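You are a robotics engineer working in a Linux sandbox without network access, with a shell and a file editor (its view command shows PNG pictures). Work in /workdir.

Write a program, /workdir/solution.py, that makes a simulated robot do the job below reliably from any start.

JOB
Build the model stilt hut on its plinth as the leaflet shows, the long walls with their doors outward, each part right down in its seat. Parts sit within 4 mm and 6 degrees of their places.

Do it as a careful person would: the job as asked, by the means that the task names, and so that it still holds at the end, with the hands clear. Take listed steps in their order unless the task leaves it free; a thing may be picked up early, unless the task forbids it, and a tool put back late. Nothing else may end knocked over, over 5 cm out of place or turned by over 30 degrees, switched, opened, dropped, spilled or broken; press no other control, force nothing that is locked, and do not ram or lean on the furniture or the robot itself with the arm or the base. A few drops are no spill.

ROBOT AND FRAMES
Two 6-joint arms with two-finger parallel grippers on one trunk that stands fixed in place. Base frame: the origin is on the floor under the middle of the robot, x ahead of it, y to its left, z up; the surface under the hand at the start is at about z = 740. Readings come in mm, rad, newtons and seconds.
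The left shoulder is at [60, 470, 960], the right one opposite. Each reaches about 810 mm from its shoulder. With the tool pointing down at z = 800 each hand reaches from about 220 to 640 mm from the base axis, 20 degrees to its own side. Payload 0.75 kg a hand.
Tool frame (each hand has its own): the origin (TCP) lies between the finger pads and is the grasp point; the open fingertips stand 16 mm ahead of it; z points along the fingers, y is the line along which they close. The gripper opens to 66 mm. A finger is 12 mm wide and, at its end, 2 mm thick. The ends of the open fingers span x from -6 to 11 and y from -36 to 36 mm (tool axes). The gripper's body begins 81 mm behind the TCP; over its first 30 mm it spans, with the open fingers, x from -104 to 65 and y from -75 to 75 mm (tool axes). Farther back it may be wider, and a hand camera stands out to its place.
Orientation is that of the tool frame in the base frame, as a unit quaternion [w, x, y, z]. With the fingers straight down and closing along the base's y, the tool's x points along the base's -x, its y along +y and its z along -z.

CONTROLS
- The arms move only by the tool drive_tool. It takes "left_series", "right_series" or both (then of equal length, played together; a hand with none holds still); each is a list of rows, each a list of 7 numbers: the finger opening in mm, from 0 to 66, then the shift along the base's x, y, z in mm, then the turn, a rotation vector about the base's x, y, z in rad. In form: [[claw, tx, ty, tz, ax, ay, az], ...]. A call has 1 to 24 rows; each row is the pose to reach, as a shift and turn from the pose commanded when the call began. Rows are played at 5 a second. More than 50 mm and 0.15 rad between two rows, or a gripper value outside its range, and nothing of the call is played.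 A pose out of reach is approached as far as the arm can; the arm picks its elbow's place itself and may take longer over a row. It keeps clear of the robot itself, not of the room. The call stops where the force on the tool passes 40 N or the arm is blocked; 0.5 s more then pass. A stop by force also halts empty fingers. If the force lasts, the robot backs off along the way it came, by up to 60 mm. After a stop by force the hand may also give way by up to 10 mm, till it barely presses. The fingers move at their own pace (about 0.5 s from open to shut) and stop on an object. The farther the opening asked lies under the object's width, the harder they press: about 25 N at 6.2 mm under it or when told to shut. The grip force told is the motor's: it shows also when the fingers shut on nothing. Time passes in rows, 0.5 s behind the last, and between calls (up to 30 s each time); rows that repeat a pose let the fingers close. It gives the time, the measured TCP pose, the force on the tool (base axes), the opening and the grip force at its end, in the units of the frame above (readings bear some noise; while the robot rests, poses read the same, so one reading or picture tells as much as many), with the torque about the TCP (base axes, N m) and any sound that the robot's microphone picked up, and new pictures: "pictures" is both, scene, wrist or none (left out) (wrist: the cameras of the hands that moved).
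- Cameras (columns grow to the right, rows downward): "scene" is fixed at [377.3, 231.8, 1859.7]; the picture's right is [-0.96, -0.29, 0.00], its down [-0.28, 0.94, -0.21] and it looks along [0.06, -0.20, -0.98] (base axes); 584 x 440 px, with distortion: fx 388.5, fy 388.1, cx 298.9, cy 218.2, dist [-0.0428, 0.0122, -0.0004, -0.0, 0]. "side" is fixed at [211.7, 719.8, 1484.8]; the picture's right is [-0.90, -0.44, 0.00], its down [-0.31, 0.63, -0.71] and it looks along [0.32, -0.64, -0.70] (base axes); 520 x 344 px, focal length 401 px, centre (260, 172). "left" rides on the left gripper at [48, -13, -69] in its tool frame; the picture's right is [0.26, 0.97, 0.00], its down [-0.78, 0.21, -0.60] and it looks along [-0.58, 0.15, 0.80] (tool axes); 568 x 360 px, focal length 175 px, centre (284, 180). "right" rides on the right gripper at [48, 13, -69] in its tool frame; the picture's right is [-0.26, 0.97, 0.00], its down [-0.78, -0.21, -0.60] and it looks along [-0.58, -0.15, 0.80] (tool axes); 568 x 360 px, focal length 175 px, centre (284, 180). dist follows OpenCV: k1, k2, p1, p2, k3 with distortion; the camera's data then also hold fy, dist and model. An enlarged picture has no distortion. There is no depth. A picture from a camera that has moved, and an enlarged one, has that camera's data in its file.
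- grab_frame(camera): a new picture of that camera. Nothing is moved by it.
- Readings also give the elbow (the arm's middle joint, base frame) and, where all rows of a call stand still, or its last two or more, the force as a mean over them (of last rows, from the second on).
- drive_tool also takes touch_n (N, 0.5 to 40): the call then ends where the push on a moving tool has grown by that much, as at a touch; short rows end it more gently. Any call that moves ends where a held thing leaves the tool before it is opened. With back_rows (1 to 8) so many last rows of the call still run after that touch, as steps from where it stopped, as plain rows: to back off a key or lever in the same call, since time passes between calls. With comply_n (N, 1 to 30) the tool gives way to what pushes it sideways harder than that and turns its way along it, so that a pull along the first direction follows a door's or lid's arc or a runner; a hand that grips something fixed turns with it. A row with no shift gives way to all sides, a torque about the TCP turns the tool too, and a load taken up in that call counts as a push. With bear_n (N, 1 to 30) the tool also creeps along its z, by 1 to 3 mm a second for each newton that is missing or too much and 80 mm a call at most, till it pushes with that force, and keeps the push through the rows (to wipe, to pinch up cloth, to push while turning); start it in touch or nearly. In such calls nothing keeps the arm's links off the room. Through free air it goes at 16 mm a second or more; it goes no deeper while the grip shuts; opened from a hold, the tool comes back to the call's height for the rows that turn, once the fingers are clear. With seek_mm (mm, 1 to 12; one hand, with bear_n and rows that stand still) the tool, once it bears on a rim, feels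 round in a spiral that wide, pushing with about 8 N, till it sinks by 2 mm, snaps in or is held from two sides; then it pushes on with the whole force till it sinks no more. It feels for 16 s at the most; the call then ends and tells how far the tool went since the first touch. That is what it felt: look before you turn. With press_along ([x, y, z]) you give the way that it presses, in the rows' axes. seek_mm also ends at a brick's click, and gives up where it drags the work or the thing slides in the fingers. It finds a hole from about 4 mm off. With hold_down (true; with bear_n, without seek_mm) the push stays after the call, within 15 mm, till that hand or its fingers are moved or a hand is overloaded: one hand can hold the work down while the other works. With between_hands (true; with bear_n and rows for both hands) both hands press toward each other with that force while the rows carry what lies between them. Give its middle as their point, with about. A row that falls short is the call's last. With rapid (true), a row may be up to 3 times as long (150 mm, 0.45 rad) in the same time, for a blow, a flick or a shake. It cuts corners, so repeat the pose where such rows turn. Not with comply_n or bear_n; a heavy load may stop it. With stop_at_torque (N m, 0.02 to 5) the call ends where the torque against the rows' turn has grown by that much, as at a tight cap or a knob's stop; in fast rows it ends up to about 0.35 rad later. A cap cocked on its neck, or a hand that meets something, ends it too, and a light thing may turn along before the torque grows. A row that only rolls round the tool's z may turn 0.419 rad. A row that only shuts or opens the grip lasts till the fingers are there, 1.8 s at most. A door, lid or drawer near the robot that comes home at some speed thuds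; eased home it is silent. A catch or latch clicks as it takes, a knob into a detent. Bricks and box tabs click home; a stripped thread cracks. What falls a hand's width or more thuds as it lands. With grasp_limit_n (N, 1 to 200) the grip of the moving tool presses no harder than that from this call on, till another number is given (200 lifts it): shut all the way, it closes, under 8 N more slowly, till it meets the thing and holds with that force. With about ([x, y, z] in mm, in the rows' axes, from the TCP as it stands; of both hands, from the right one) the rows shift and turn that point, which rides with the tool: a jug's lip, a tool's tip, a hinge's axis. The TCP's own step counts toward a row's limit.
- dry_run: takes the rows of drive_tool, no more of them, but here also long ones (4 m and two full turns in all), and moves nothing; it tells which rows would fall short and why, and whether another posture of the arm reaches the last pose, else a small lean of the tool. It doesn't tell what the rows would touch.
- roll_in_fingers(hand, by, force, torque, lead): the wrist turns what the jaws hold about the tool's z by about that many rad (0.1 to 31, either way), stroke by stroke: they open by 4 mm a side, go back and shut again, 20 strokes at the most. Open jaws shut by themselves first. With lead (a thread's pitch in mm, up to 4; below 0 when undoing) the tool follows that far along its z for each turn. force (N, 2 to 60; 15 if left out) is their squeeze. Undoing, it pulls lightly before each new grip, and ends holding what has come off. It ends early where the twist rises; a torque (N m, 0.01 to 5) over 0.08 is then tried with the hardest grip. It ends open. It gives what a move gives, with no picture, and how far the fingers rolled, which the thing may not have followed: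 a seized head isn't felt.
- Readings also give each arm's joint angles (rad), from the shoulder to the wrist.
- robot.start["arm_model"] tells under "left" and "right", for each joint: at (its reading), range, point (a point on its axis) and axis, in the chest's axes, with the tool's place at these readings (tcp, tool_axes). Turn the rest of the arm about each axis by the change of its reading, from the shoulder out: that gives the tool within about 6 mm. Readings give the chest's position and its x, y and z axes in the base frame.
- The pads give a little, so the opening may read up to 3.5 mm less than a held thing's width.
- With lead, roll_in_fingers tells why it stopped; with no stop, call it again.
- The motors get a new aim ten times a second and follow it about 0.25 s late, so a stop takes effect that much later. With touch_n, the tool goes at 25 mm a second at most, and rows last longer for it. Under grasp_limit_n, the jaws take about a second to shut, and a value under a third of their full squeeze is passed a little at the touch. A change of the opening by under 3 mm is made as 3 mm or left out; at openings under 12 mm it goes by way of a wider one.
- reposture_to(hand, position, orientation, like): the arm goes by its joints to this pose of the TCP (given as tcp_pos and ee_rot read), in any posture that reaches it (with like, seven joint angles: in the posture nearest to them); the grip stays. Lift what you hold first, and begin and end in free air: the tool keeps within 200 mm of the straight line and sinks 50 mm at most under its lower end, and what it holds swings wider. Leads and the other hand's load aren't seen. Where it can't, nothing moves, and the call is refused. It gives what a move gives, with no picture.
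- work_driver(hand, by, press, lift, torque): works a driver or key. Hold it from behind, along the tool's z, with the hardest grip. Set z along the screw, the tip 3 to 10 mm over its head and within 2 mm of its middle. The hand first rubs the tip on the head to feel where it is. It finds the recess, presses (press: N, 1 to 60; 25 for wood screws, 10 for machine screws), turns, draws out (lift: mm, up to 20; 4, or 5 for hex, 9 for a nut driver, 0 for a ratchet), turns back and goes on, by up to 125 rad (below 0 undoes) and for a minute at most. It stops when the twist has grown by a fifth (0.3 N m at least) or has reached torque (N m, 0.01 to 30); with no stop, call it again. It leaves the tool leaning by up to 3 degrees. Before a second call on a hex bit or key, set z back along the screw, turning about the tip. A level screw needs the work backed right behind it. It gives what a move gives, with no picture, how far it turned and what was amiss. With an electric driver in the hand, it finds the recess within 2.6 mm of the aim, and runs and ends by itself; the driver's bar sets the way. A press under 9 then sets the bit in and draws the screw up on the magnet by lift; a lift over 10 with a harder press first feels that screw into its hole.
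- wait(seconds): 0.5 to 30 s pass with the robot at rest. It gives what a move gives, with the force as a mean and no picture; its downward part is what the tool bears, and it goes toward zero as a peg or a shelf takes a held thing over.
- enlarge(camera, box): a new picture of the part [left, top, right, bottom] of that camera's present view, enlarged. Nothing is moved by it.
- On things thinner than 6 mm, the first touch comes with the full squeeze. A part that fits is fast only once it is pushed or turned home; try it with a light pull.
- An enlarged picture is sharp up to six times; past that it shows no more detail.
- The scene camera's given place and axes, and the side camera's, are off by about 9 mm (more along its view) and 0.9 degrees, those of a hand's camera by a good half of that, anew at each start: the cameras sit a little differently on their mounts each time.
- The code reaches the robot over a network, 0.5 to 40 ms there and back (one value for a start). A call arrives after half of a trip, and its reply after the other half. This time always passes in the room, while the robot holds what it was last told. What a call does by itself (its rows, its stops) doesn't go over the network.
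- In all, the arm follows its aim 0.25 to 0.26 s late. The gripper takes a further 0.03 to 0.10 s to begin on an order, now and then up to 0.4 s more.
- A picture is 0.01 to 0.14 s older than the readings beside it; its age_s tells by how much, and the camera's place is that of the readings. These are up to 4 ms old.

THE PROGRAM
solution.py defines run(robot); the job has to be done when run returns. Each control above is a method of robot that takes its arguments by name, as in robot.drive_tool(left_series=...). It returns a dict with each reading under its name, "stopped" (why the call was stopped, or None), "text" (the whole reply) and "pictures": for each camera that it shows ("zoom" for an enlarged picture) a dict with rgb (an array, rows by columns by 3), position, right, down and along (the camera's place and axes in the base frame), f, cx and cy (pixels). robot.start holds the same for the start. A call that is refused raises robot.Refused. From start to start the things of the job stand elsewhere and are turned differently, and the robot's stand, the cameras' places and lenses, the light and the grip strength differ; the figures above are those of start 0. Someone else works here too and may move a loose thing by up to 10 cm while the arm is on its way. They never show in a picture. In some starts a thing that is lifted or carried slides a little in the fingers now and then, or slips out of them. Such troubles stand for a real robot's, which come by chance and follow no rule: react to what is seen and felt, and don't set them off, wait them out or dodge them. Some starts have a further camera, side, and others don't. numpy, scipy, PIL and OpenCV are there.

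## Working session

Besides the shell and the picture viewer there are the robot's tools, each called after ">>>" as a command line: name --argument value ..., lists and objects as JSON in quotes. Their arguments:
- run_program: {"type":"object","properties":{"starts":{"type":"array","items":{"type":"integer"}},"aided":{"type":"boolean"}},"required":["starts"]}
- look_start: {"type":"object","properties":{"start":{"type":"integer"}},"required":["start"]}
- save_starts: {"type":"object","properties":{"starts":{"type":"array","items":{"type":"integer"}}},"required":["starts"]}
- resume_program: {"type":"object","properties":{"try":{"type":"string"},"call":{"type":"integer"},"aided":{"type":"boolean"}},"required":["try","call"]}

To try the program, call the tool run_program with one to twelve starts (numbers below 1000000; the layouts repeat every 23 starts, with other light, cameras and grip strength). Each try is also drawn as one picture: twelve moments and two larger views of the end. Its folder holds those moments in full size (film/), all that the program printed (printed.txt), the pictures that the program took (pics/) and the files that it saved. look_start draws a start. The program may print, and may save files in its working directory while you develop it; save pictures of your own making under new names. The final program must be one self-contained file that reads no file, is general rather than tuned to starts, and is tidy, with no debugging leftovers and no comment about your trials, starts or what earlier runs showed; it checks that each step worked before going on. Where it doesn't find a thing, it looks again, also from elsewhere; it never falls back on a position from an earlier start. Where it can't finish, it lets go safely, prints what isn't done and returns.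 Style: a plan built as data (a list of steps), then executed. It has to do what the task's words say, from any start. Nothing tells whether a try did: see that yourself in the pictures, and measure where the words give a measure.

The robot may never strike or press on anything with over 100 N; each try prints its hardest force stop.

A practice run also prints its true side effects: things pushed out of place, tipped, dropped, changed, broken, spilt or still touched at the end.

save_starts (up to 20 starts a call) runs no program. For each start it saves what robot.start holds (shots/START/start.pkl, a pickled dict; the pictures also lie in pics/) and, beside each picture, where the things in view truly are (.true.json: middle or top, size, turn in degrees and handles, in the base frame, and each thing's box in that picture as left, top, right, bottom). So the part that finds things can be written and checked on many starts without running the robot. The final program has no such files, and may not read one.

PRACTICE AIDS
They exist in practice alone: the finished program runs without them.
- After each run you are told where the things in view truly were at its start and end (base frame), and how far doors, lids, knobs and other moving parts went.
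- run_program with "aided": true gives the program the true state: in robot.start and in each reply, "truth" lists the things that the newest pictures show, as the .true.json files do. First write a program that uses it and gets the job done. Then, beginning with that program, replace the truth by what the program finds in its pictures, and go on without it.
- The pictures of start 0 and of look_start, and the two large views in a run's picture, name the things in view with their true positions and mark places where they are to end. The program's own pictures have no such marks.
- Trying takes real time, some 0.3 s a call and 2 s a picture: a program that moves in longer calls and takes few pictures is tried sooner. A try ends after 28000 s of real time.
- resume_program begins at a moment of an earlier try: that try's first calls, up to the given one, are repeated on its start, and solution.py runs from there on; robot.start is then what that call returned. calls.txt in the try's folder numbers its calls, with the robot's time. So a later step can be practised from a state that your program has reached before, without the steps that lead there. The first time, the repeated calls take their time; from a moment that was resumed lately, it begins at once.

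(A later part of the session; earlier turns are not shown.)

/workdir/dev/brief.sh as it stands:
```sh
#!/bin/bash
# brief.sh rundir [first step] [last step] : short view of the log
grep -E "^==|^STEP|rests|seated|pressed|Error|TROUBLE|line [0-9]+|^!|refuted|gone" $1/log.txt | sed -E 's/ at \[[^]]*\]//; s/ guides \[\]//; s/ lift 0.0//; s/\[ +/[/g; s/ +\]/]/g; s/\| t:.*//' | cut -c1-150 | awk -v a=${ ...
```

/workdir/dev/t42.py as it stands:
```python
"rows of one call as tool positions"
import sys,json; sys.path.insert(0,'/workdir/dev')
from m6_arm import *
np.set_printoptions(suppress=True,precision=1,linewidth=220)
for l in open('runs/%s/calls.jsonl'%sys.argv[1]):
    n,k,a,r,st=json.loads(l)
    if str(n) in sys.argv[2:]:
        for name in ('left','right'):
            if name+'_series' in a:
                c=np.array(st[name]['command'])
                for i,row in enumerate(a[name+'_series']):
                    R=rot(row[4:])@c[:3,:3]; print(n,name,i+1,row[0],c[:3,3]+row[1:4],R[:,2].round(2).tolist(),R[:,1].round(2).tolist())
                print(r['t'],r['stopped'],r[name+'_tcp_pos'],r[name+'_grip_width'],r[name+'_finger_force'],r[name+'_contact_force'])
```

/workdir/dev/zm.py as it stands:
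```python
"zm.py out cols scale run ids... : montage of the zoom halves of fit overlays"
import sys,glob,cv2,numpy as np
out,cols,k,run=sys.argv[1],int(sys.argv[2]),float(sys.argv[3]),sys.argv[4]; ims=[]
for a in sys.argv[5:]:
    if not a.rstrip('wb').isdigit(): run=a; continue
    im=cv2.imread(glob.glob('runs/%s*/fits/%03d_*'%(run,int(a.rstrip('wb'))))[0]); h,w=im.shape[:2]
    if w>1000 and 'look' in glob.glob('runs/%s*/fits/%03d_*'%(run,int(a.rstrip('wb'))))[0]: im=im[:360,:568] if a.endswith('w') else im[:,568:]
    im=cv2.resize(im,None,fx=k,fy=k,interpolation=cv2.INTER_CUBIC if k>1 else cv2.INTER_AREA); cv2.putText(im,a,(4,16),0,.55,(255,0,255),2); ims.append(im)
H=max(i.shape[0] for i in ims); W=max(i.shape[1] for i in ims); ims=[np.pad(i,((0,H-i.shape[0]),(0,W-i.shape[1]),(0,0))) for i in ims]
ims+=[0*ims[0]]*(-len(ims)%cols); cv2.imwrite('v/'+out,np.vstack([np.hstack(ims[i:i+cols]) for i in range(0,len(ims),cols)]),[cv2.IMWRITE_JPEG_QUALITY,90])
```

```bash
cd /workdir; cp -r dev/m*.py bak/ 2>/dev/null; mkdir -p bak/r048; mv bak/m*.py bak/r048/; bash dev/brief.sh runs/048_start56 12 27 | cut -c1-700
```

```text
12 c422 |== back deck board left cost 5.65 tilt 51.0 t 474.9 | rests 0.73 seen [[-0.4, -0.5, 0.6], [-0.4, -0.4, 1.8]] lift 0.45 | seated 0.78 [-0.05 -0.36 0.36 -0.08 0.08 -0.11]
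13 c464 |== front deck board left cost 5.44 tilt 40.0 t 517.0 |TROUBLE the deck isn't where it was | gone deck [524.59 180.08 739.99] -1.25 |== front deck board left cost 5.16 tilt 40.0 t 536.9 | rests 8.42 seen [[0.1, -0.0, 8.7], [0.1, 0.1, 7.7]] lift 10.39 | seated 0.69 [-0.18 0.17 0.24 -0.37 0.24 0.13]
14 c521 |== back long wall right cost 4.54 tilt 46.0 t 583.2 | rests 0.48 seen [[0.2, -1.2, 3.4], [0.2, -1.0, 1.1]] | seated 0.81 [0.19 -0.38 0.5 -0.55 -0.51 -0.16]
15 c572 |== front long wall right cost 1.34 tilt 32.0 t 629.0 | rests 0.47 seen [[-1.1, 1.4, 0.8], [-1.1, 0.2, 0.0]] | seated 0.7 [-0.76 -0.54 0.02 -0.75 0.38 0.08]
16 c619 |== right end wall right cost 1.81 tilt 23.0 t 672.6 | rests 0.21 seen [[0.3, -1.1, 0.1], [-0.2, -1.1, -0.0]] | seated 0.94 [0.41 -0.32 0.33 -0.19 -0.38 -1.14]
17 c672 |== left end wall right cost 5.11 tilt 46.0 t 717.4 | rests 16.22 seen [[-0.2, -0.5, 16.2], [-0.3, -0.5, 15.6]] lift 16.19 | seated 0.95 [0.42 0.24 -0.11 -0.07 -0.57 0.29]
18 c719 |== right railing right cost 2.0 tilt 23.0 t 757.6 | rests 2.57 seen [[0.2, -0.6, 3.3], [1.2, -0.6, 2.9]] | seated 0.84 [-0.11 0.17 1.28 0.82 0.77 0.39]
19 c757 |== left railing right cost 6.97 tilt 40.0 LEANED t 797.2 | rests 0.75 seen [[-0.0, 0.7, 0.6], [-0.1, 0.7, 1.4]] |! call 802 drive_tool None | right joints allow a turn about the tool's z of: [5.061, -1.047] / heard: thud | seated 0.97 [-0. 0.44 -0. 0.05 0.22 0.07]
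20 c807 |== right roof half right cost 1.12 tilt 32.0 t 857.6 | rests 0.26 seen [[0.4, -1.1, 0.7], [0.8, -1.1, -0.1]] | seated 0.93 [0.28 0.07 0.14 -0.08 -0.19 -0.43]
21 c849 |== left roof half left cost 3.54 tilt 57.0 t 906.4 | rests 1.3 seen [[-0.7, -1.5, 1.3], [-1.2, -1.5, 1.0]] | seated 0.86 [0.35 -0.4 -0.16 1.01 0.21 -1.03]
22 c891 |== stairs left cost 2.26 tilt 32.0 t 944.5 | rests 0.81 seen [[0.1, 0.8, 1.3]] | seated 0.86 [-0.24 0.47 -0.14 0.5 -0.02 -0.23]
23 c938 |== boat right cost 1.35 tilt 23.0 t 998.0 | rests 0.08 seen [[-0.2, -0.0, 0.1]] | seated 0.94 [-0.17 -0.1 0.46 0.04 0.11 0.13]
24 c976 |== flagpole left cost 2.06 tilt 12.0 t 1038.8 | rests -1.0 seen [[-0.5, 0.2, -0.6]] | seated 0.89 [-0.11 0.27 -0.46 0.08 -0.45 1.05]
25 c1029
26 c1029 |== inspect left railing | seated 0.9 [0.24 0.36 0.65 0.02 0.23 -0.36] |== inspect right railing | seated 0.86 [-0.22 -0.08 0.61 0.35 -0. 0.81] |== inspect left roof half | seated 0.49 [0.38 -1.03 0.02 0.12 -1.19 -0.63] |== inspect right roof half | seated 0.67 [0.18 0.47 1.11 0.68 -0.06 -0.53] |== inspect boat | seated 0.89 [-0.51 -0.22 -0.51 -0.22 -0.28 0.21] |== inspect stairs | seated 0.7 [0.1 -2.19 0.35 -2.88 -0.35 -0.35] |== inspect flagpole | seated 0.85 [-0.13 -0.1 -0.15 0.36 -0.35 0.61]
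27 c1057
```

View /workdir/runs/048_start56/film.png

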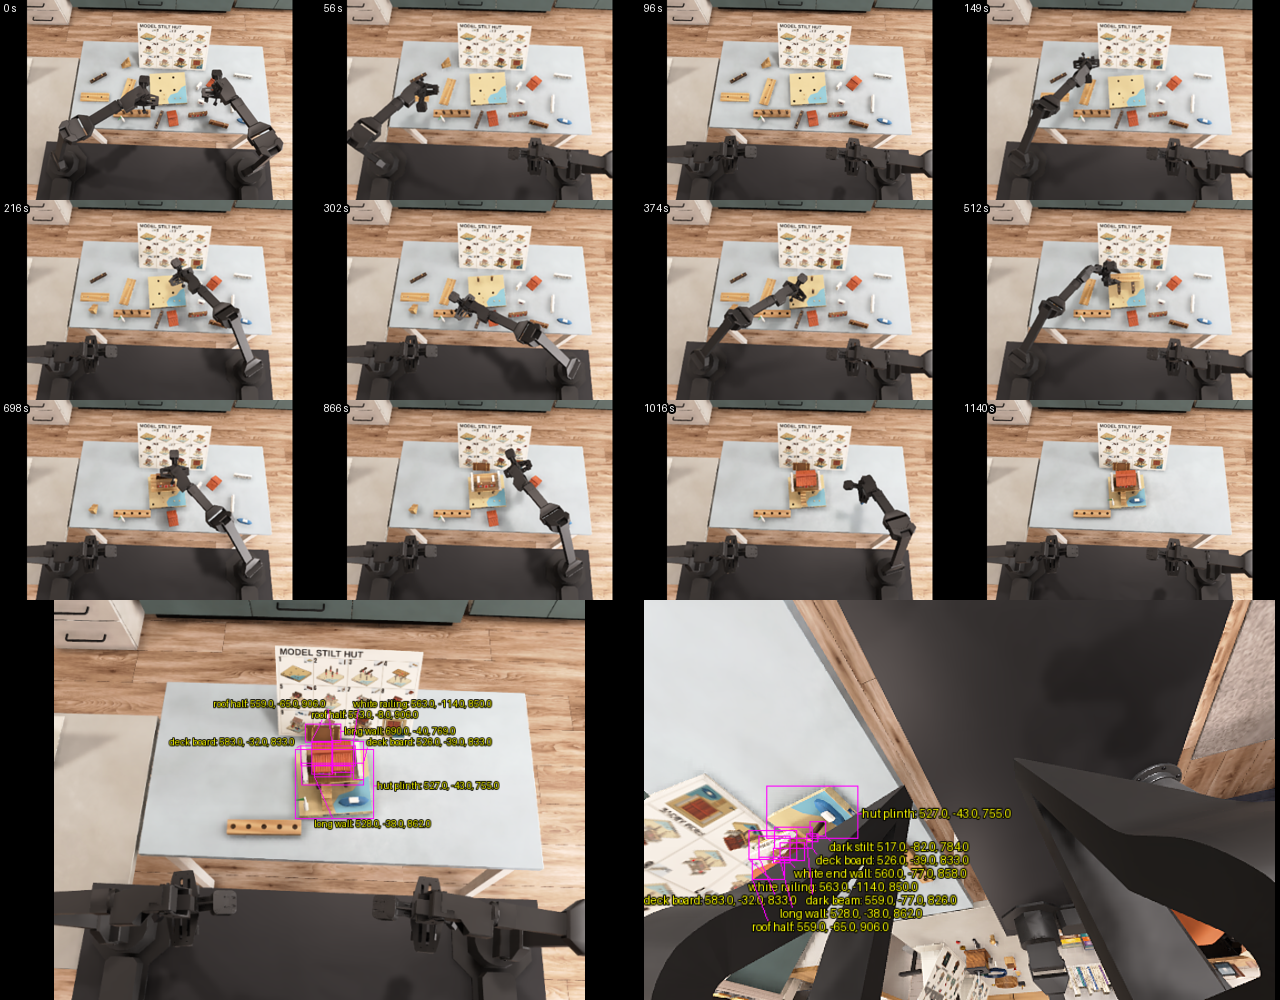

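```bash
cd /workdir; awk '/STEP 19/{f=1} /STEP 21/{f=0} f' runs/048_start56/log.txt | grep -v "^  alone" | cut -c1-200 | head -60; python3 dev/t42.py 048_start56 799 800 801 802 803
```

```text
STEP 19 14_(railing) call 757
== left railing right cost 6.97 tilt 40.0 at [ 0.   44.67 39.26] LEANED t 797.2
  #106 look t1068
  each []
  look railing [  0.91 109.8 ] vote 0.0 all [ 0.99 22.6 ] bias [0.   0.07 0.23 0.02 0.04 0.05] sd [1.05 1.09 0.05 0.05 0.05 0.33]
  hover 1.96 5.97
  hover 0.56 1.64
  hover 0.69 0.71
  #107 look t1070
  each []
  look railing [  0.92 119.52] vote 0.0 all [1. 1.] bias [ 0.05  0.14 -0.02  0.1   0.04  0.1 ] sd [0.94 0.93 0.05 0.05 0.05 0.33]
  hover 1.16 3.15
  hover 0.95 -1.34
  lower 2.66 [ 0.45 -0.49  4.78] [ 0.13 -0.5  -0.24] [-6.1  1.6  3.3] None
  lower -0.0 [ 1.34 -0.58  2.02] [-0.01 -1.01 -0.01] [ 2.9 -1.5  3.1] None
  lower -1.5 [ 0.78 -0.49  0.4 ] [ 0.07 -0.93 -0.17] [ 4.5 -1.4  1.9] None
  gripped 10.8 11.7 [-0.14  0.49 -0.27 -0.02  0.01 -0.  ]
  #108 look t1090
  each [('wall', True, 0.65, 400), ('railing', True, 0.61, 26)]
  look railing [  0.96 294.44] vote 0.81 all [   0.78 1072.56] bias [ 0.09 -0.45  0.39 -0.35  0.08 -0.22] sd [0.09 0.91 0.64 0.88 0.24 0.13]
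  in hand [ 1.12  0.26  0.52 -0.19 -2.49  0.26]
  hover 1.49 -0.72
  #109 look t1093
  each [('wall', True, 0.62, 426), ('railing', True, 0.53, 20)]
  look railing [  0.96 328.84] vote 0.91 all [   0.76 1111.  ] bias [ 0.12 -0.48  0.37 -0.39 -0.02 -0.23] sd [0.07 0.65 0.47 0.67 0.17 0.1 ]
  in hand [ 1.12  0.13  0.19 -0.36 -2.27  0.28]
  hover 1.22 2.39
  hover 1.91 -6.08
  hover 1.3 -0.29
  hover 0.49 -2.38
  lower -0.0 [0.55 0.4  4.09] [-0.27 -0.23 -0.54] [ 6.1 10.3  1. ] None
  lower 0.93 [0.54 0.29 4.08] [-0.26 -0.24 -0.58] [ 0.7  0.4 -0.7] None
  lower -0.57 [0.54 0.31 4.08] [-0.31 -0.24 -0.52] [3.4 5.2 0.2] None
  peck [0. 0.] [ 0.24 -0.56  8.23] 8.06
  hover 0.81 -0.58
  hover 1.35 1.63
  hover 1.18 3.61
  lower 6.72 [-0.17 -1.43  2.8 ] [-0.61 -0.09 -0.52] [13.1 23.  -2.4] None
  lower -0.0 [0.01 0.04 0.94] [ 0.   -0.11 -0.62] [10.4 18.5 -1.1] None
  lower -1.5 [-0.67 -0.23 -3.39] [-0.31 -0.05 -0.29] [11.5 19.4 -2.6] None
  peck [-0.33  0.67] [-0.5   1.36  0.76] 0.75
  #110 look t1123
  each [('wall', True, 0.62, 530)]
  look railing [  0.95 367.24] vote 0.92 all [   0.76 1196.04] bias [ 0.14 -0.64  0.12 -0.26 -0.12 -0.22] sd [0.07 0.54 0.44 0.61 0.17 0.1 ]
  in hand [ 1.09 -0.41  0.35 -1.21 -1.9   0.31]
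  rests 0.75 seen [[-0.0, 0.7, 0.6], [-0.1, 0.7, 1.4]] lift 0.0
! call 802 drive_tool None | right joints allow a turn about the tool's z of: [5.061, -1.047] / heard: thud
  #111 look t1133
  each [('deck', True, 0.26, 28), ('wall', True, 0.26, 228), ('railing', True, 0.47, 25)]
  look railing [  0.97 447.16] vote 0.92 all [   0.7  1268.32] bias [ 0.47 -0.58  0.14 -0.12 -0.15 -0.13] sd [0.22 0.39 0.58 0.62 0.25 0.15]
  seated 0.97 [-0.    0.44 -0.    0.05  0.22  0.07]
STEP 20 rt_15_(roof) call 807
== right roof half right cost 1.12 tilt 32.0 at [ 0.    2.54 18.66]  t 857.6
  #112 look t1142
  each []
  look roof [  0.97 327.32] vote 0.97 all [0. 0.] bias [-0.09 -0.05 -0.12 -0.06 -0.19  0.05] sd [1.19 1.2  0.05 0.05 0.05 0.43]
  hover 0.19 8.37
  hover 1.17 1.6
  hover 1.94 -1.33
  hover 0.59 -1.33
799 right 1 0.0 [497.9  46.2 901.5] [0.68, 0.08, -0.73] [0.09, -1.0, -0.03]
852.7 None [494.7, 43.2, 875.4] 11.9 3.3 [11.5, 19.4, -2.6]
802 right 1 0.0 [497.9  46.2 901.5] [0.68, 0.08, -0.73] [0.09, -1.0, -0.03]
854.0 None [494.6, 43.1, 875.4] 11.5 2.5 [12.2, 18.9, -3.2]
803 right 1 29.0 [497.9  46.2 901.5] [0.68, 0.08, -0.73] [0.09, -1.0, -0.03]
803 right 2 29.0 [497.9  46.2 901.5] [0.68, 0.08, -0.73] [0.09, -1.0, -0.03]
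855.2 None [494.4, 42.1, 875.9] 28.7 0.1 [-4.2, -6.4, -3.1]
```

```bash
cd /workdir; python3 dev/zm.py a.jpg 2 1.2 048_start56 108w 109w 110w 111w 110 111; sed -n 795,808p runs/048_start56/calls.txt
```

```text
795 849.6 s drive_tool
796 850.5 s drive_tool
797 851.2 s drive_tool
798 852.0 s drive_tool
799 852.7 s drive_tool
800 852.7 s grab_frame
801 852.8 s enlarge
802 854.0 s drive_tool
803 855.2 s drive_tool
804 856.5 s drive_tool
805 857.6 s drive_tool
806 857.6 s grab_frame
807 857.7 s enlarge
808 860.6 s drive_tool
```

View /workdir/v/a.jpg

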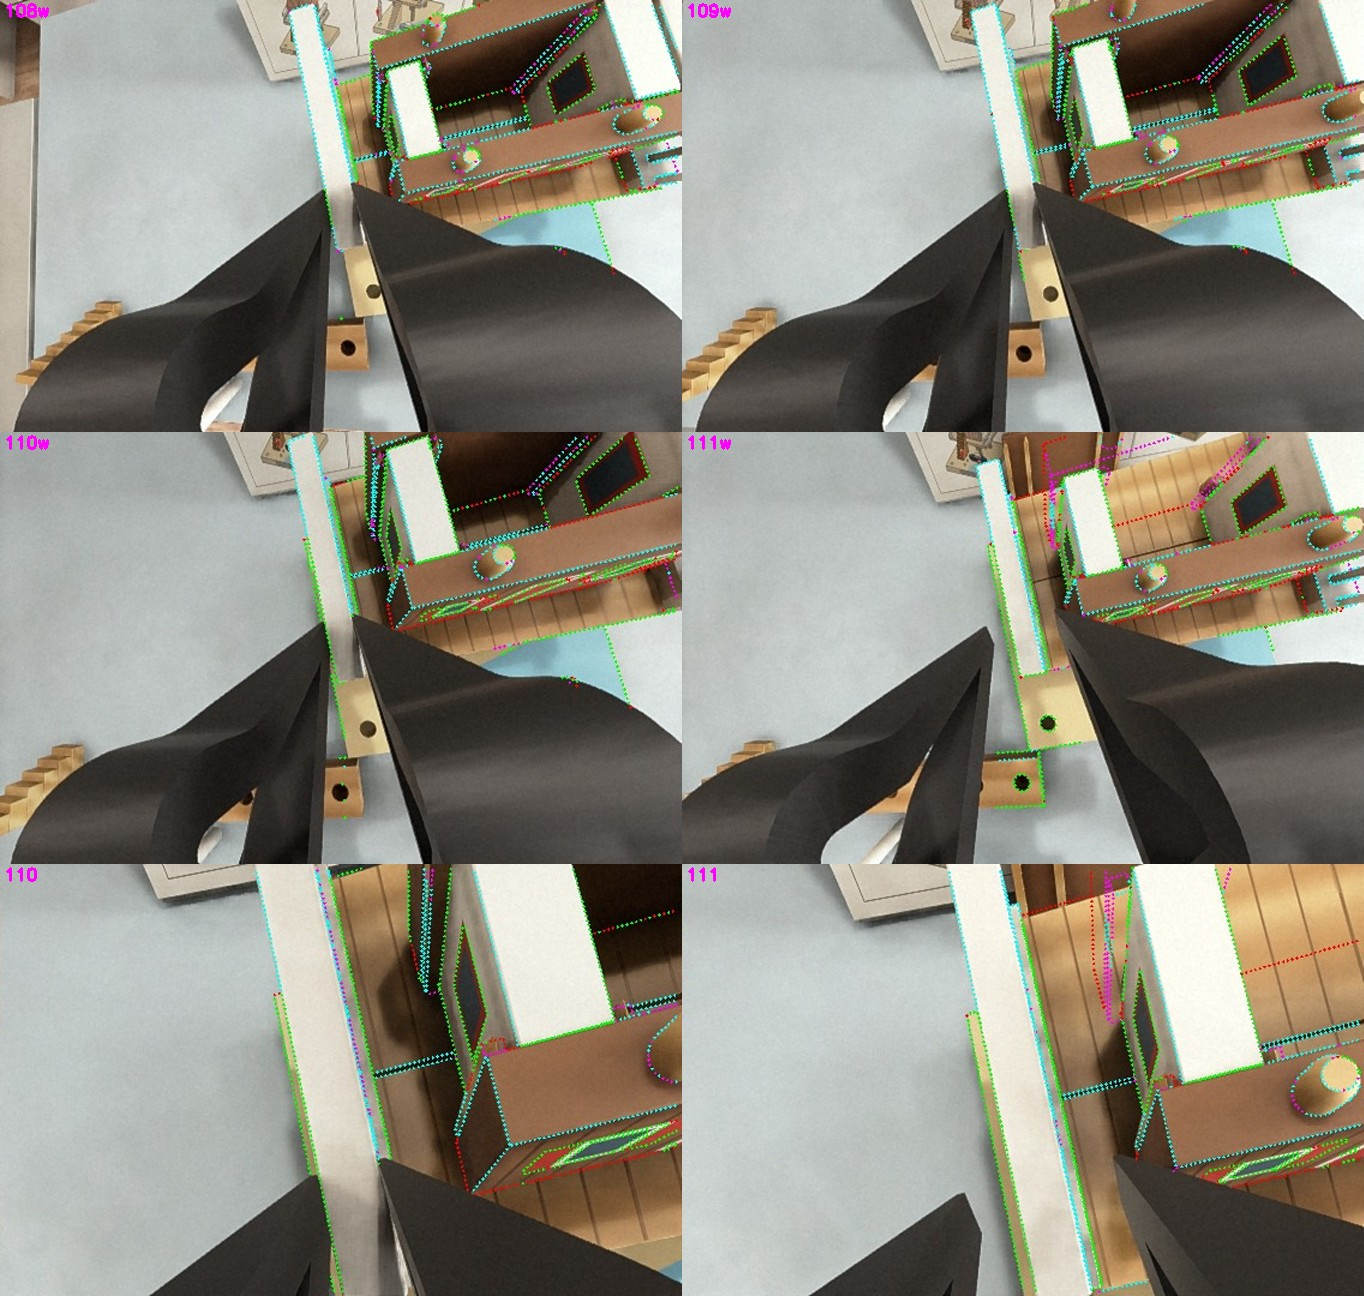

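```bash
cd /workdir; for r in runs/0[34]*_start*; do if [ -f $r/log.txt ]; then n=$(grep -c "^STEP" $r/log.txt); if [ $n -gt 3 ]; then echo "$(basename $r) steps $n: $(grep -E "isn't where it was|thud|slipped" $r/log.txt | sed -E 's/TROUBLE the //; s/! call ([0-9]+).*thud.*/thud@\1/; s/ isn.t where it was/-MOVED/; s/ has slipped.*/-slip/' | head -8 | tr '\n' ' ')"; fi; fi; done; bash dev/brief.sh runs/048_start55 4 5 | cut -c1-900;  bash dev/brief.sh runs/048_start55 22 24 | cut -c1-1200; bash dev/brief.sh runs/048_start65 3 5 | cut -c1-1800; bash dev/brief.sh runs/048_start65 25 27 | cut -c1-900
```

```text
032_start16 steps 18: 
032_start4 steps 24: roof-slip 
033_start1 steps 6: plinth-MOVED 
033_start2 steps 5: 
034_start2 steps 16: 
034_start9 steps 27: 
044_start46 steps 13: thud@574 deck-slip 
044_start47 steps 28: 
045_start48 steps 28: 
045_start69 steps 14: plinth-MOVED 
046_start51 steps 28: 
046_start52 steps 28: beam-MOVED 
046_start54 steps 28: 
046_start65 steps 17: 
048_start1002 steps 28: 
048_start1010 steps 28: 
048_start55 steps 24: plinth-MOVED thud@1041 stairs-slip 
048_start56 steps 28: deck-MOVED thud@802 
048_start65 steps 28: plinth-MOVED wall-slip 
048_start68 steps 28: 

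4 c60 |== RELAY boat right cost 4.14 tilt 0.0 t 99.6 | rests -0.65 |== RELAY beam right cost 4.38 tilt 0.0 t 143.6 | rests 1.16 |== HAUL left cost 8.06 tilt 32.0 [-24.6 -42.7 24.1] [-41.36 -7.29 0.] [571.82 -31.78 740.01] -90.37 |TROUBLE the plinth isn't where it was |== HAUL left cost 5.0 tilt 23.0 [-24.6 -42.7 24.1] [-36.37 -21. 0.] [522.1 -27.63 740.] -91.27
5 c196

22 c976 |== boat right cost 1.38 tilt 23.0 t 1016.8 | rests 0.26 seen [[0.7, 0.0, 0.2]] | seated 0.94 [0.72 0.02 0.67 -0.56 -0.1 -0.01]
23 c1019 |== stairs left cost 1.74 tilt 23.0 t 1066.9 |! call 1041 drive_tool 'stopped in row 14 (left hand): the held thing left the tool; the commanded pose is now the measured one' | left joints allow a |TROUBLE the stairs has slipped out of the fingers |== examine stairs [407.73 91.68 755.] | refuted |== examine stairs [397.65 93.84 772.71] | refuted |== examine stairs [397.53 94.1 772.7] | refuted |== search left ((480, 260, 960), 0, 0, 0) |== examine stairs [434.01 152.71 755.] | refuted |== search left ((480, 260, 960), -90, 0, 0) |== examine stairs [424.05 138.67 755.] | refuted |== search left ((400, 330, 960), 90, 0, 0) |== search left ((330, 230, 1000), -40, 0, 180) |== search left ((470, 60, 1000), -60, 25, 90) |== examine stairs [425.76 139.49 755.] | refuted |== search right ((480, 260, 960), 0, 0, 0) |== search right ((480, 260, 960), -90, 0, 0) |== examine stairs [428.32 156.08 755.] | refuted |== search right ((400, 330, 960), 90, 0, 0) |== search right ((330, 230, 1000), -40, 0, 180) |== search right ((470, 60, 1000), -60, 25, 90) |== examine stairs [429.41 146.56 755.] | refuted |TROUBLE no part can be brought to the place of the stairs | gone stairs [421.59 141.

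3 c49 |== examine end [492.94 -359.92 740.] |== examine flag [327.48 -132.87 740.]
4 c68 |== RELAY wall right cost 3.61 tilt 0.0 t 111.9 | rests -0.28 |== RELAY flag right cost 3.73 tilt 0.0 t 160.1 | rests -0.62 |== HAUL right cost 12.72 tilt 32.0 [39.9 -70.6 24.1] [-98.67 -35.91 0.] [538.22 -129.22 740.] 97.67 |TROUBLE the plinth isn't where it was |== examine stilt [340.02 -0.34 743.99] |== examine stilt [332.71 -46.51 743.98] |== RELAY wall right cost 3.68 tilt 0.0 t 242.8 | rests -0.4 |== HAUL right cost 12.57 tilt 23.0 [71.9 -70.6 24.1] [-73.61 -42.5 0.] [486.12 -127.05 740.] 97.44 |== examine stilt [325.14 2.44 743.87] |== examine stilt [348.15 90.99 744.05]
5 c266 |== ready stairs 10.55 inf 3.06 |== RELAY stairs left cost 3.06 tilt 32.0 t 331.1 |TROUBLE the fingers don't hold the stairs |== examine stilt [325.52 0.73 743.74] |== examine stilt [337.21 45.66 744.03] |== examine stilt [348.27 91.05 743.87] |== ready stairs 10.48 8.69 3.19 |== RELAY stairs left cost 3.19 tilt 40.0 t 382.6 |TROUBLE the fingers don't hold the stairs |== examine stilt [325.66 1.52 743.73] |== examine stilt [336.25 46.65 743.83] |== examine stilt [348.06 91.6 743.97] |== ready stairs 10.46 inf 3.35 |== RELAY stairs left cost 3.35 tilt 40.0 t 436.8 |TROUBLE the fingers don't hold the stairs |== examine stilt [325.57 2.14 743.51] |== examine stilt [337.31 46.24 743.7] |== examine stilt [348.38 90.95 743.87] |== ready stairs 10.02 10.59 3.2 |== RELAY stairs left cost 3.2 tilt 32.0 t 482.7 |TROUBLE the fingers don't hold the stairs |== examine stilt [325.79 1.95 743.58] |== examine stilt [337.5 45.39 743.7] |== examine stilt [348.94 90.31 743.73] |== ready stairs 10.15 12.35 3.51 |== RELAY stairs left cost 3.51 tilt 40.0 t 539.9 | rests -0.23 |== RELAY stairs right cost 3.13 tilt 0.0 t 593.1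 | rests -2.46

25 c1556 |== PUSH right cost 20.41 tilt 40.0 [46.24 14.82 -0.47]
26 c1604 |== inspect left railing | seated 0.89 [-0.22 0.27 -0.06 -0.43 0.18 -0.1] |== inspect right railing | seated 0.94 [-0.12 0.08 0.17 -0.03 -0.02 0.29] |== inspect left roof half | seated 0.68 [0.6 -0.12 0.94 0.05 -0.42 -0.53] |== inspect right roof half | seated 0.68 [-0.11 -0.53 -0.15 -0.54 -0.24 -0.79] |== inspect boat | seated 0.75 [0.05 0.27 -0.77 0.19 0.63 0.28] |== inspect stairs | seated 0.78 [0.01 0.51 -0.24 -0.45 0.06 -0.09] |== inspect flagpole | seated 0.82 [-0.77 0.63 -0.21 0.18 -0.21 0.04]
27 c1629
```

```bash
cd /workdir; awk '/STEP 23/{f=1} f' runs/048_start55/log.txt | grep -v "^  alone\|^  each\|hover\|lower" | cut -c1-230 | head -48; grep -B8 "fingers don't hold" runs/048_start65/log.txt runs/046_start51/log.txt -h | grep -E "gripped"; grep -h "RELAY stairs\|== stairs" runs/048_start65/log.txt runs/046_start51/log.txt; grep -n "def stairs_solids" -A8 dev/m3_kit.py
```

```text
STEP 23 _18_(stairs) call 1019
== stairs left cost 1.74 tilt 23.0 at [ 0.   16.07 38.8 ]  t 1066.9
  #135 look t1468
  look stairs [  0.89 332.76] vote 0.93 all [  1.   334.88] bias [-0.16 -0.04 -0.03  0.06 -0.12 -0.  ] sd [1.02 1.04 0.05 0.05 0.05 0.39]
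  #136 look t1471
  look stairs [  0.91 356.52] vote 0.94 all [  1.   313.08] bias [-0.26 -0.29 -0.5   0.1  -0.24 -0.02] sd [0.85 0.86 0.05 0.05 0.05 0.38]
  gripped 29.1 30.0 [ 0.83 -0.62  1.15  0.01  0.   -0.  ]
! call 1041 drive_tool 'stopped in row 14 (left hand): the held thing left the tool; the commanded pose is now the measured one' | left joints allow a turn about the tool's z of: [5.061, -1.047] / heard: thud / stopped in row 14 (
TROUBLE the stairs has slipped out of the fingers
  plinth 1.29 [-0.1   0.25 -0.   -0.01 -0.    0.  ]
stairs [(np.float64(0.95), 408, 92, 755, 90), (np.float64(0.93), 398, 94, 773, 90), (np.float64(0.85), 414, 126, 770, 90)]
  #137 review t1511
== examine stairs [407.73  91.68 755.  ]
  #138 look t1523
  look stairs [  0.38 251.48] vote 0.93 all [  0.84 759.28] bias [ 0.54  0.18  0.87  0.15 -0.04  0.11] sd [0.05 0.76 0.77 0.38 0.05 0.05]
  refuted
stairs [(np.float64(0.95), 398, 94, 773, 90), (np.float64(0.9), 400, 102, 755, 90), (np.float64(0.88), 424, 90, 769, 131)]
  #139 review t1536
== examine stairs [397.65  93.84 772.71]
  #140 look t1547
  look stairs [  0.51 256.56] vote 0.83 all [  0.85 713.4 ] bias [ 0.12 -0.32  0.54 -0.05 -0.06 -0.  ] sd [0.71 0.79 0.81 0.42 0.91 0.55]
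  refuted
stairs [(np.float64(0.96), 398, 94, 773, 90), (np.float64(0.94), 408, 91, 755, 90), (np.float64(0.86), 421, 75, 770, 90)]
  #141 review t1559
== examine stairs [397.53  94.1  772.7 ]
  #142 look t1571
  look stairs [  0.29 290.04] vote 0.8 all [   0.91 1080.4 ] bias [ 0.79  0.34  0.48  0.04 -0.32  0.05] sd [0.05 0.75 0.78 0.4  0.05 0.05]
  refuted
== search left ((480, 260, 960), 0, 0, 0)
  #143 room t1574
room 0 0.87 [ 0.24 -1.6  -0.18 -0.26  0.13  0.05]
stairs [(np.float64(0.88), 434, 153, 755, 90), (np.float64(0.83), 432, 121, 740, 0), (np.float64(0.77), 438, 154, 770, 90)]
  #144 review t1579
== examine stairs [434.01 152.71 755.  ]
  #145 look t1586
  look stairs [  0.33 228.04] vote 0.68 all [   0.87 1239.04] bias [0.3  0.22 0.19 0.15 0.08 0.01] sd [0.05 0.86 0.73 0.46 0.05 0.05]
  refuted
== search left ((480, 260, 960), -90, 0, 0)
  #146 room t1589
room 0 0.83 [ 0.35 -0.55  0.19  0.   -0.01 -0.06]
stairs [(np.float64(0.85), 424, 139, 755, 90), (np.float64(0.79), 409, 92, 755, 90), (np.float64(0.78), 436, 131, 769, 131)]
  #147 review t1603
== examine stairs [424.05 138.67 755.  ]
  #148 look t1613
  look stairs [  0.58 308.52] vote 0.91 all [  0.82 708.36] bias [-0.09  0.5   1.02  0.25 -0.01  0.16] sd [0.9  0.84 0.75 0.35 0.41 0.6 ]
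  refuted
== search left ((400, 330, 960), 90, 0, 0)
  #149 room t1617
  gripped 50.5 43.08 [ 1.69 -0.49  2.72 -0.   -0.01  0.  ]
  gripped 50.5 43.08 [-0.59  0.99  2.02  0.    0.    0.  ]
  gripped 50.5 43.08 [-2.79 -0.69  2.39  0.02  0.   -0.  ]
  gripped 50.5 43.08 [-0.62 -0.66  1.48 -0.    0.01  0.01]
  gripped 50.4 43.08 [-1.91 -0.97  2.42 -0.01 -0.01  0.  ]
  gripped 50.7 43.08 [ 1.36  0.85  2.07  0.03 -0.01  0.  ]
== RELAY stairs left cost 3.06 tilt 32.0 at [10.54  8.66 38.4 ]  t 331.1
== RELAY stairs left cost 3.19 tilt 40.0 at [ 6.67  8.66 34.9 ]  t 382.6
== RELAY stairs left cost 3.35 tilt 40.0 at [ 6.67  8.66 34.9 ]  t 436.8
== RELAY stairs left cost 3.2 tilt 32.0 at [13.94  8.66 35.91]  t 482.7
== RELAY stairs left cost 3.51 tilt 40.0 at [ 6.67  8.66 34.9 ]  t 539.9
== RELAY stairs right cost 3.13 tilt 0.0 at [ 0.  21.2 17.2]  t 593.1
== stairs right cost 2.45 tilt 12.0 at [ 0.   17.64 57.48]  t 1434.3
== RELAY stairs left cost 5.9 tilt 32.0 at [13.94  8.66 35.91]  t 1070.6
== RELAY stairs left cost 5.99 tilt 32.0 at [10.54  8.66 38.4 ]  t 1101.6
== RELAY stairs left cost 5.95 tilt 32.0 at [13.94 12.99 45.78]  t 1130.0
== stairs left cost 0.83 tilt 23.0 at [ 0.   10.22 38.8 ]  t 1170.5
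81:def stairs_solids():
82-    return [box(-15, 15, -30.2 + 8.66 * i, 30.2, 9.87 * i, 9.87 * (i + 1), "deck") for i in range(7)]
83-
84-
85-def flag_solids():
86-    pennant = Solid([[(-3, s, 93.4), (-3, s, 109), (-29.9, s, 101.2)] for s in BOTH], "green", berth=2.5)
87-    return [turned(0, 0, [(0, 11.2), (2.3, 13.8), (60.6, 13.8), (68.9, 6.6)], "white"), turned(0, 0, [(68.9, 6.6), (111.9, 6.6)], "white"), pennant]
88-
89-
```

```bash
cd /workdir; python3 dev/zm.py a.jpg 3 0.9 048_start55 138w 140w 148w 138 140 148; cat dev/zm.py | head -20; ls runs/048_start55/fits | sed -n 130,142p
```

```text
"zm.py out cols scale run ids... : montage of the zoom halves of fit overlays"
import sys,glob,cv2,numpy as np
out,cols,k,run=sys.argv[1],int(sys.argv[2]),float(sys.argv[3]),sys.argv[4]; ims=[]
for a in sys.argv[5:]:
    if not a.rstrip('wb').isdigit(): run=a; continue
    im=cv2.imread(glob.glob('runs/%s*/fits/%03d_*'%(run,int(a.rstrip('wb'))))[0]); h,w=im.shape[:2]
    if w>1000 and 'look' in glob.glob('runs/%s*/fits/%03d_*'%(run,int(a.rstrip('wb'))))[0]: im=im[:360,:568] if a.endswith('w') else im[:,568:]
    im=cv2.resize(im,None,fx=k,fy=k,interpolation=cv2.INTER_CUBIC if k>1 else cv2.INTER_AREA); cv2.putText(im,a,(4,16),0,.55,(255,0,255),2); ims.append(im)
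H=max(i.shape[0] for i in ims); W=max(i.shape[1] for i in ims); ims=[np.pad(i,((0,H-i.shape[0]),(0,W-i.shape[1]),(0,0))) for i in ims]
ims+=[0*ims[0]]*(-len(ims)%cols); cv2.imwrite('v/'+out,np.vstack([np.hstack(ims[i:i+cols]) for i in range(0,len(ims),cols)]),[cv2.IMWRITE_JPEG_QUALITY,90])
130_look.jpg
131_look.jpg
132_look.jpg
133_look.jpg
134_look.jpg
135_look.jpg
136_look.jpg
137_review.jpg
138_look.jpg
139_review.jpg
140_look.jpg
141_review.jpg
142_look.jpg
```

View /workdir/v/a.jpg

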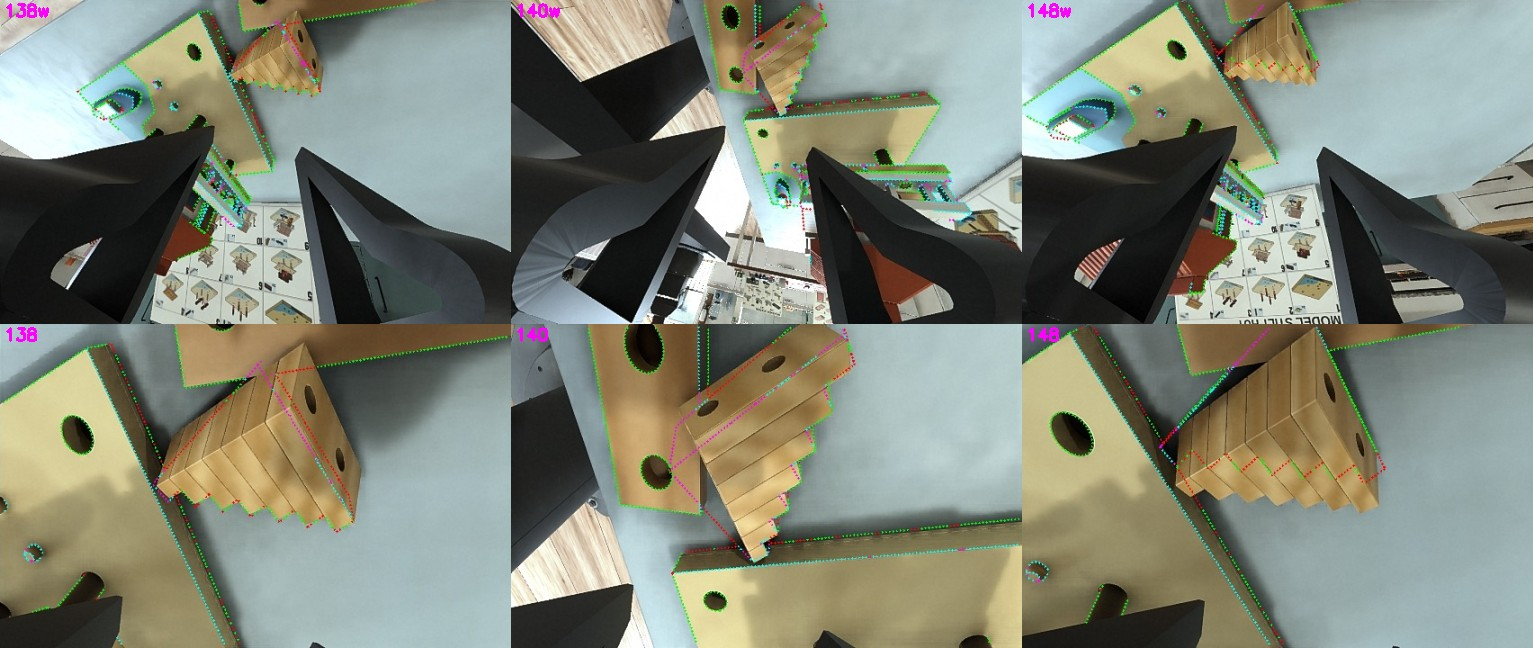

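```bash
cd /workdir; cat dev/harness.py; grep -h "held thing left" runs/0[2-4]*/log.txt | cut -c1-70; for r in 032_start4 044_start46 048_start65; do grep -B3 -A28 "slipped out" runs/$r/log.txt | grep -E "^==|^[a-z]+ \[|TROUBLE|refuted" | cut -c1-200 | head -8; echo; done
```

```text
"dev runner with checkpoints"
import pickle, glob, os, traceback, time, json
import m3_kit, tracing
class P(pickle.Pickler):
    def persistent_id(s,o):
        if o is s.robot: return 'robot'
        for k,v in m3_kit.SHAPES.items():
            if o is v: return 'shape:'+k
class U(pickle.Unpickler):
    def persistent_load(s,i): return s.robot if i=='robot' else m3_kit.SHAPES[i[6:]]
def save(robot,obj,name):
    with open(name,'wb') as f: p=P(f); p.robot=robot; p.dump(obj)
def load(robot,name):
    with open(name,'rb') as f: u=U(f); u.robot=robot; return u.load()
class Counting:
    "wraps the robot, counts calls"
    def __init__(s,robot,n=0): s._r=robot; s.n=n; s.start=robot.start; s.Refused=robot.Refused; s.truth=robot.start.get('truth')
    def __getattr__(s,k):
        f=getattr(s._r,k)
        def g(**a):
            if time.time()-tracing.T0>3600: raise RuntimeError('dev time cap')
            s.n+=1; r=f(**a); record(s,k,a,r); s.truth=r.get('truth',s.truth)
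            if r.get('stopped') or 'sound' in r.get('text','') or 'heard' in r.get('text',''): tracing.note('! call',s.n,k,repr(r.get('stopped')),'|',' / '.join(l for l in r['text'].split('\n') if not l.startswith(('left_','right_','chest','t:')))[:300])
            return r
        return g

def record(s,k,a,r):
    keep={n:(v.tolist() if hasattr(v,'tolist') else v) for n,v in r.items() if n.startswith(('left_','right_')) or n in('t','stopped')}
    b=getattr(s,'builder',None) if 'builder' in s.__dict__ else None
    st={h.name:dict(command=h.command.tolist(),slack=h.slack.state.tolist(),held=h.held and h.held.name) for h in b.hands} if b else None
    with open('calls.jsonl','a') as f: f.write(json.dumps([s.n,k,a,keep,st])+'\n')
! call 664 drive_tool 'stopped in row 6 (left hand): the held thing le
! call 1309 drive_tool 'stopped in row 6 (left hand): the held thing l
! call 574 drive_tool 'stopped in row 12 (right hand): the held thing 
! call 1041 drive_tool 'stopped in row 14 (left hand): the held thing 
! call 1023 drive_tool 'stopped in row 5 (right hand): the held thing 
TROUBLE the roof has slipped out of the fingers
roof [(np.float64(1.87), 387, -27, 740, 0), (np.float64(1.54), 390, -16, 778, 139), (np.float64(1.5), 384, -39, 778, 139)]
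== left roof half left cost 2.3 tilt 32.0 at [ 5.94  0.   50.07]  t 1238.4

TROUBLE the deck has slipped out of the fingers
deck []
railing [(np.float64(1.16), 776, -204, 772, 180), (np.float64(0.99), 704, -408, 740, 0), (np.float64(0.84), 702, -407, 772, 180)]
== examine railing [ 703.7  -407.85  740.  ]
== search left ((480, 260, 960), 0, 0, 0)
deck []
== search left ((480, 260, 960), -90, 0, 0)
deck [(np.float64(1.1), 489, -515, 778, 164), (np.float64(1.09), 492, -590, 755, 164), (np.float64(1.02), 388, -589, 755, 164)]

TROUBLE the wall has slipped out of the fingers
wall [(np.float64(1.66), 475, -586, 740, 0), (np.float64(1.24), 475, -586, 740, 0), (np.float64(0.75), 885, -598, 740, 0)]
== back long wall right cost 0.58 tilt 12.0 at [ 7.38  0.   42.  ]  t 1119.0
```

```bash
cd /workdir; cat > /tmp/t.py <<'E'
import glob,re,ast
for r in sorted(glob.glob('runs/04[4-8]_start*/log.txt')):
    out=[];step=0;look=0
    for l in open(r):
        if l.startswith('STEP'): step=int(l.split()[1])
        m=re.match(r'  #(\d+) look',l)
        if m: look=int(m.group(1))
        if l.startswith('  each'):
            for n,on,s,c in ast.literal_eval(l[7:]):
                if on and s<0.35 and c>40: out.append('%d#%d:%s %.2f/%d'%(step,look,n,s,c))
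    if out: print(r.split('/')[1],len(out),'; '.join(out[:14]))
E
python3 /tmp/t.py
```

```text
045_start48 2 20#143:wall 0.28/262; 24#170:wall 0.29/46
045_start69 10 13#72:deck 0.09/128; 13#73:deck 0.15/240; 13#73:beam 0.09/137; 13#74:deck 0.16/217; 13#74:beam 0.05/60; 13#75:deck 0.12/210; 13#77:deck 0.21/146; 13#77:beam 0.13/110; 13#77:beam 0.05/140; 13#82:beam 0.06/81
046_start52 1 8#39:stilt 0.17/73
046_start54 1 15#90:wall 0.33/145
048_start1010 1 24#169:wall 0.34/104
048_start55 1 15#90:wall 0.31/131
048_start56 7 19#111:wall 0.26/228; 20#114:wall 0.32/92; 20#116:wall 0.23/74; 20#117:wall 0.24/194; 21#120:wall 0.24/153; 21#121:wall 0.26/121; 26#143:wall 0.22/89
048_start65 1 20#174:wall 0.20/42
```

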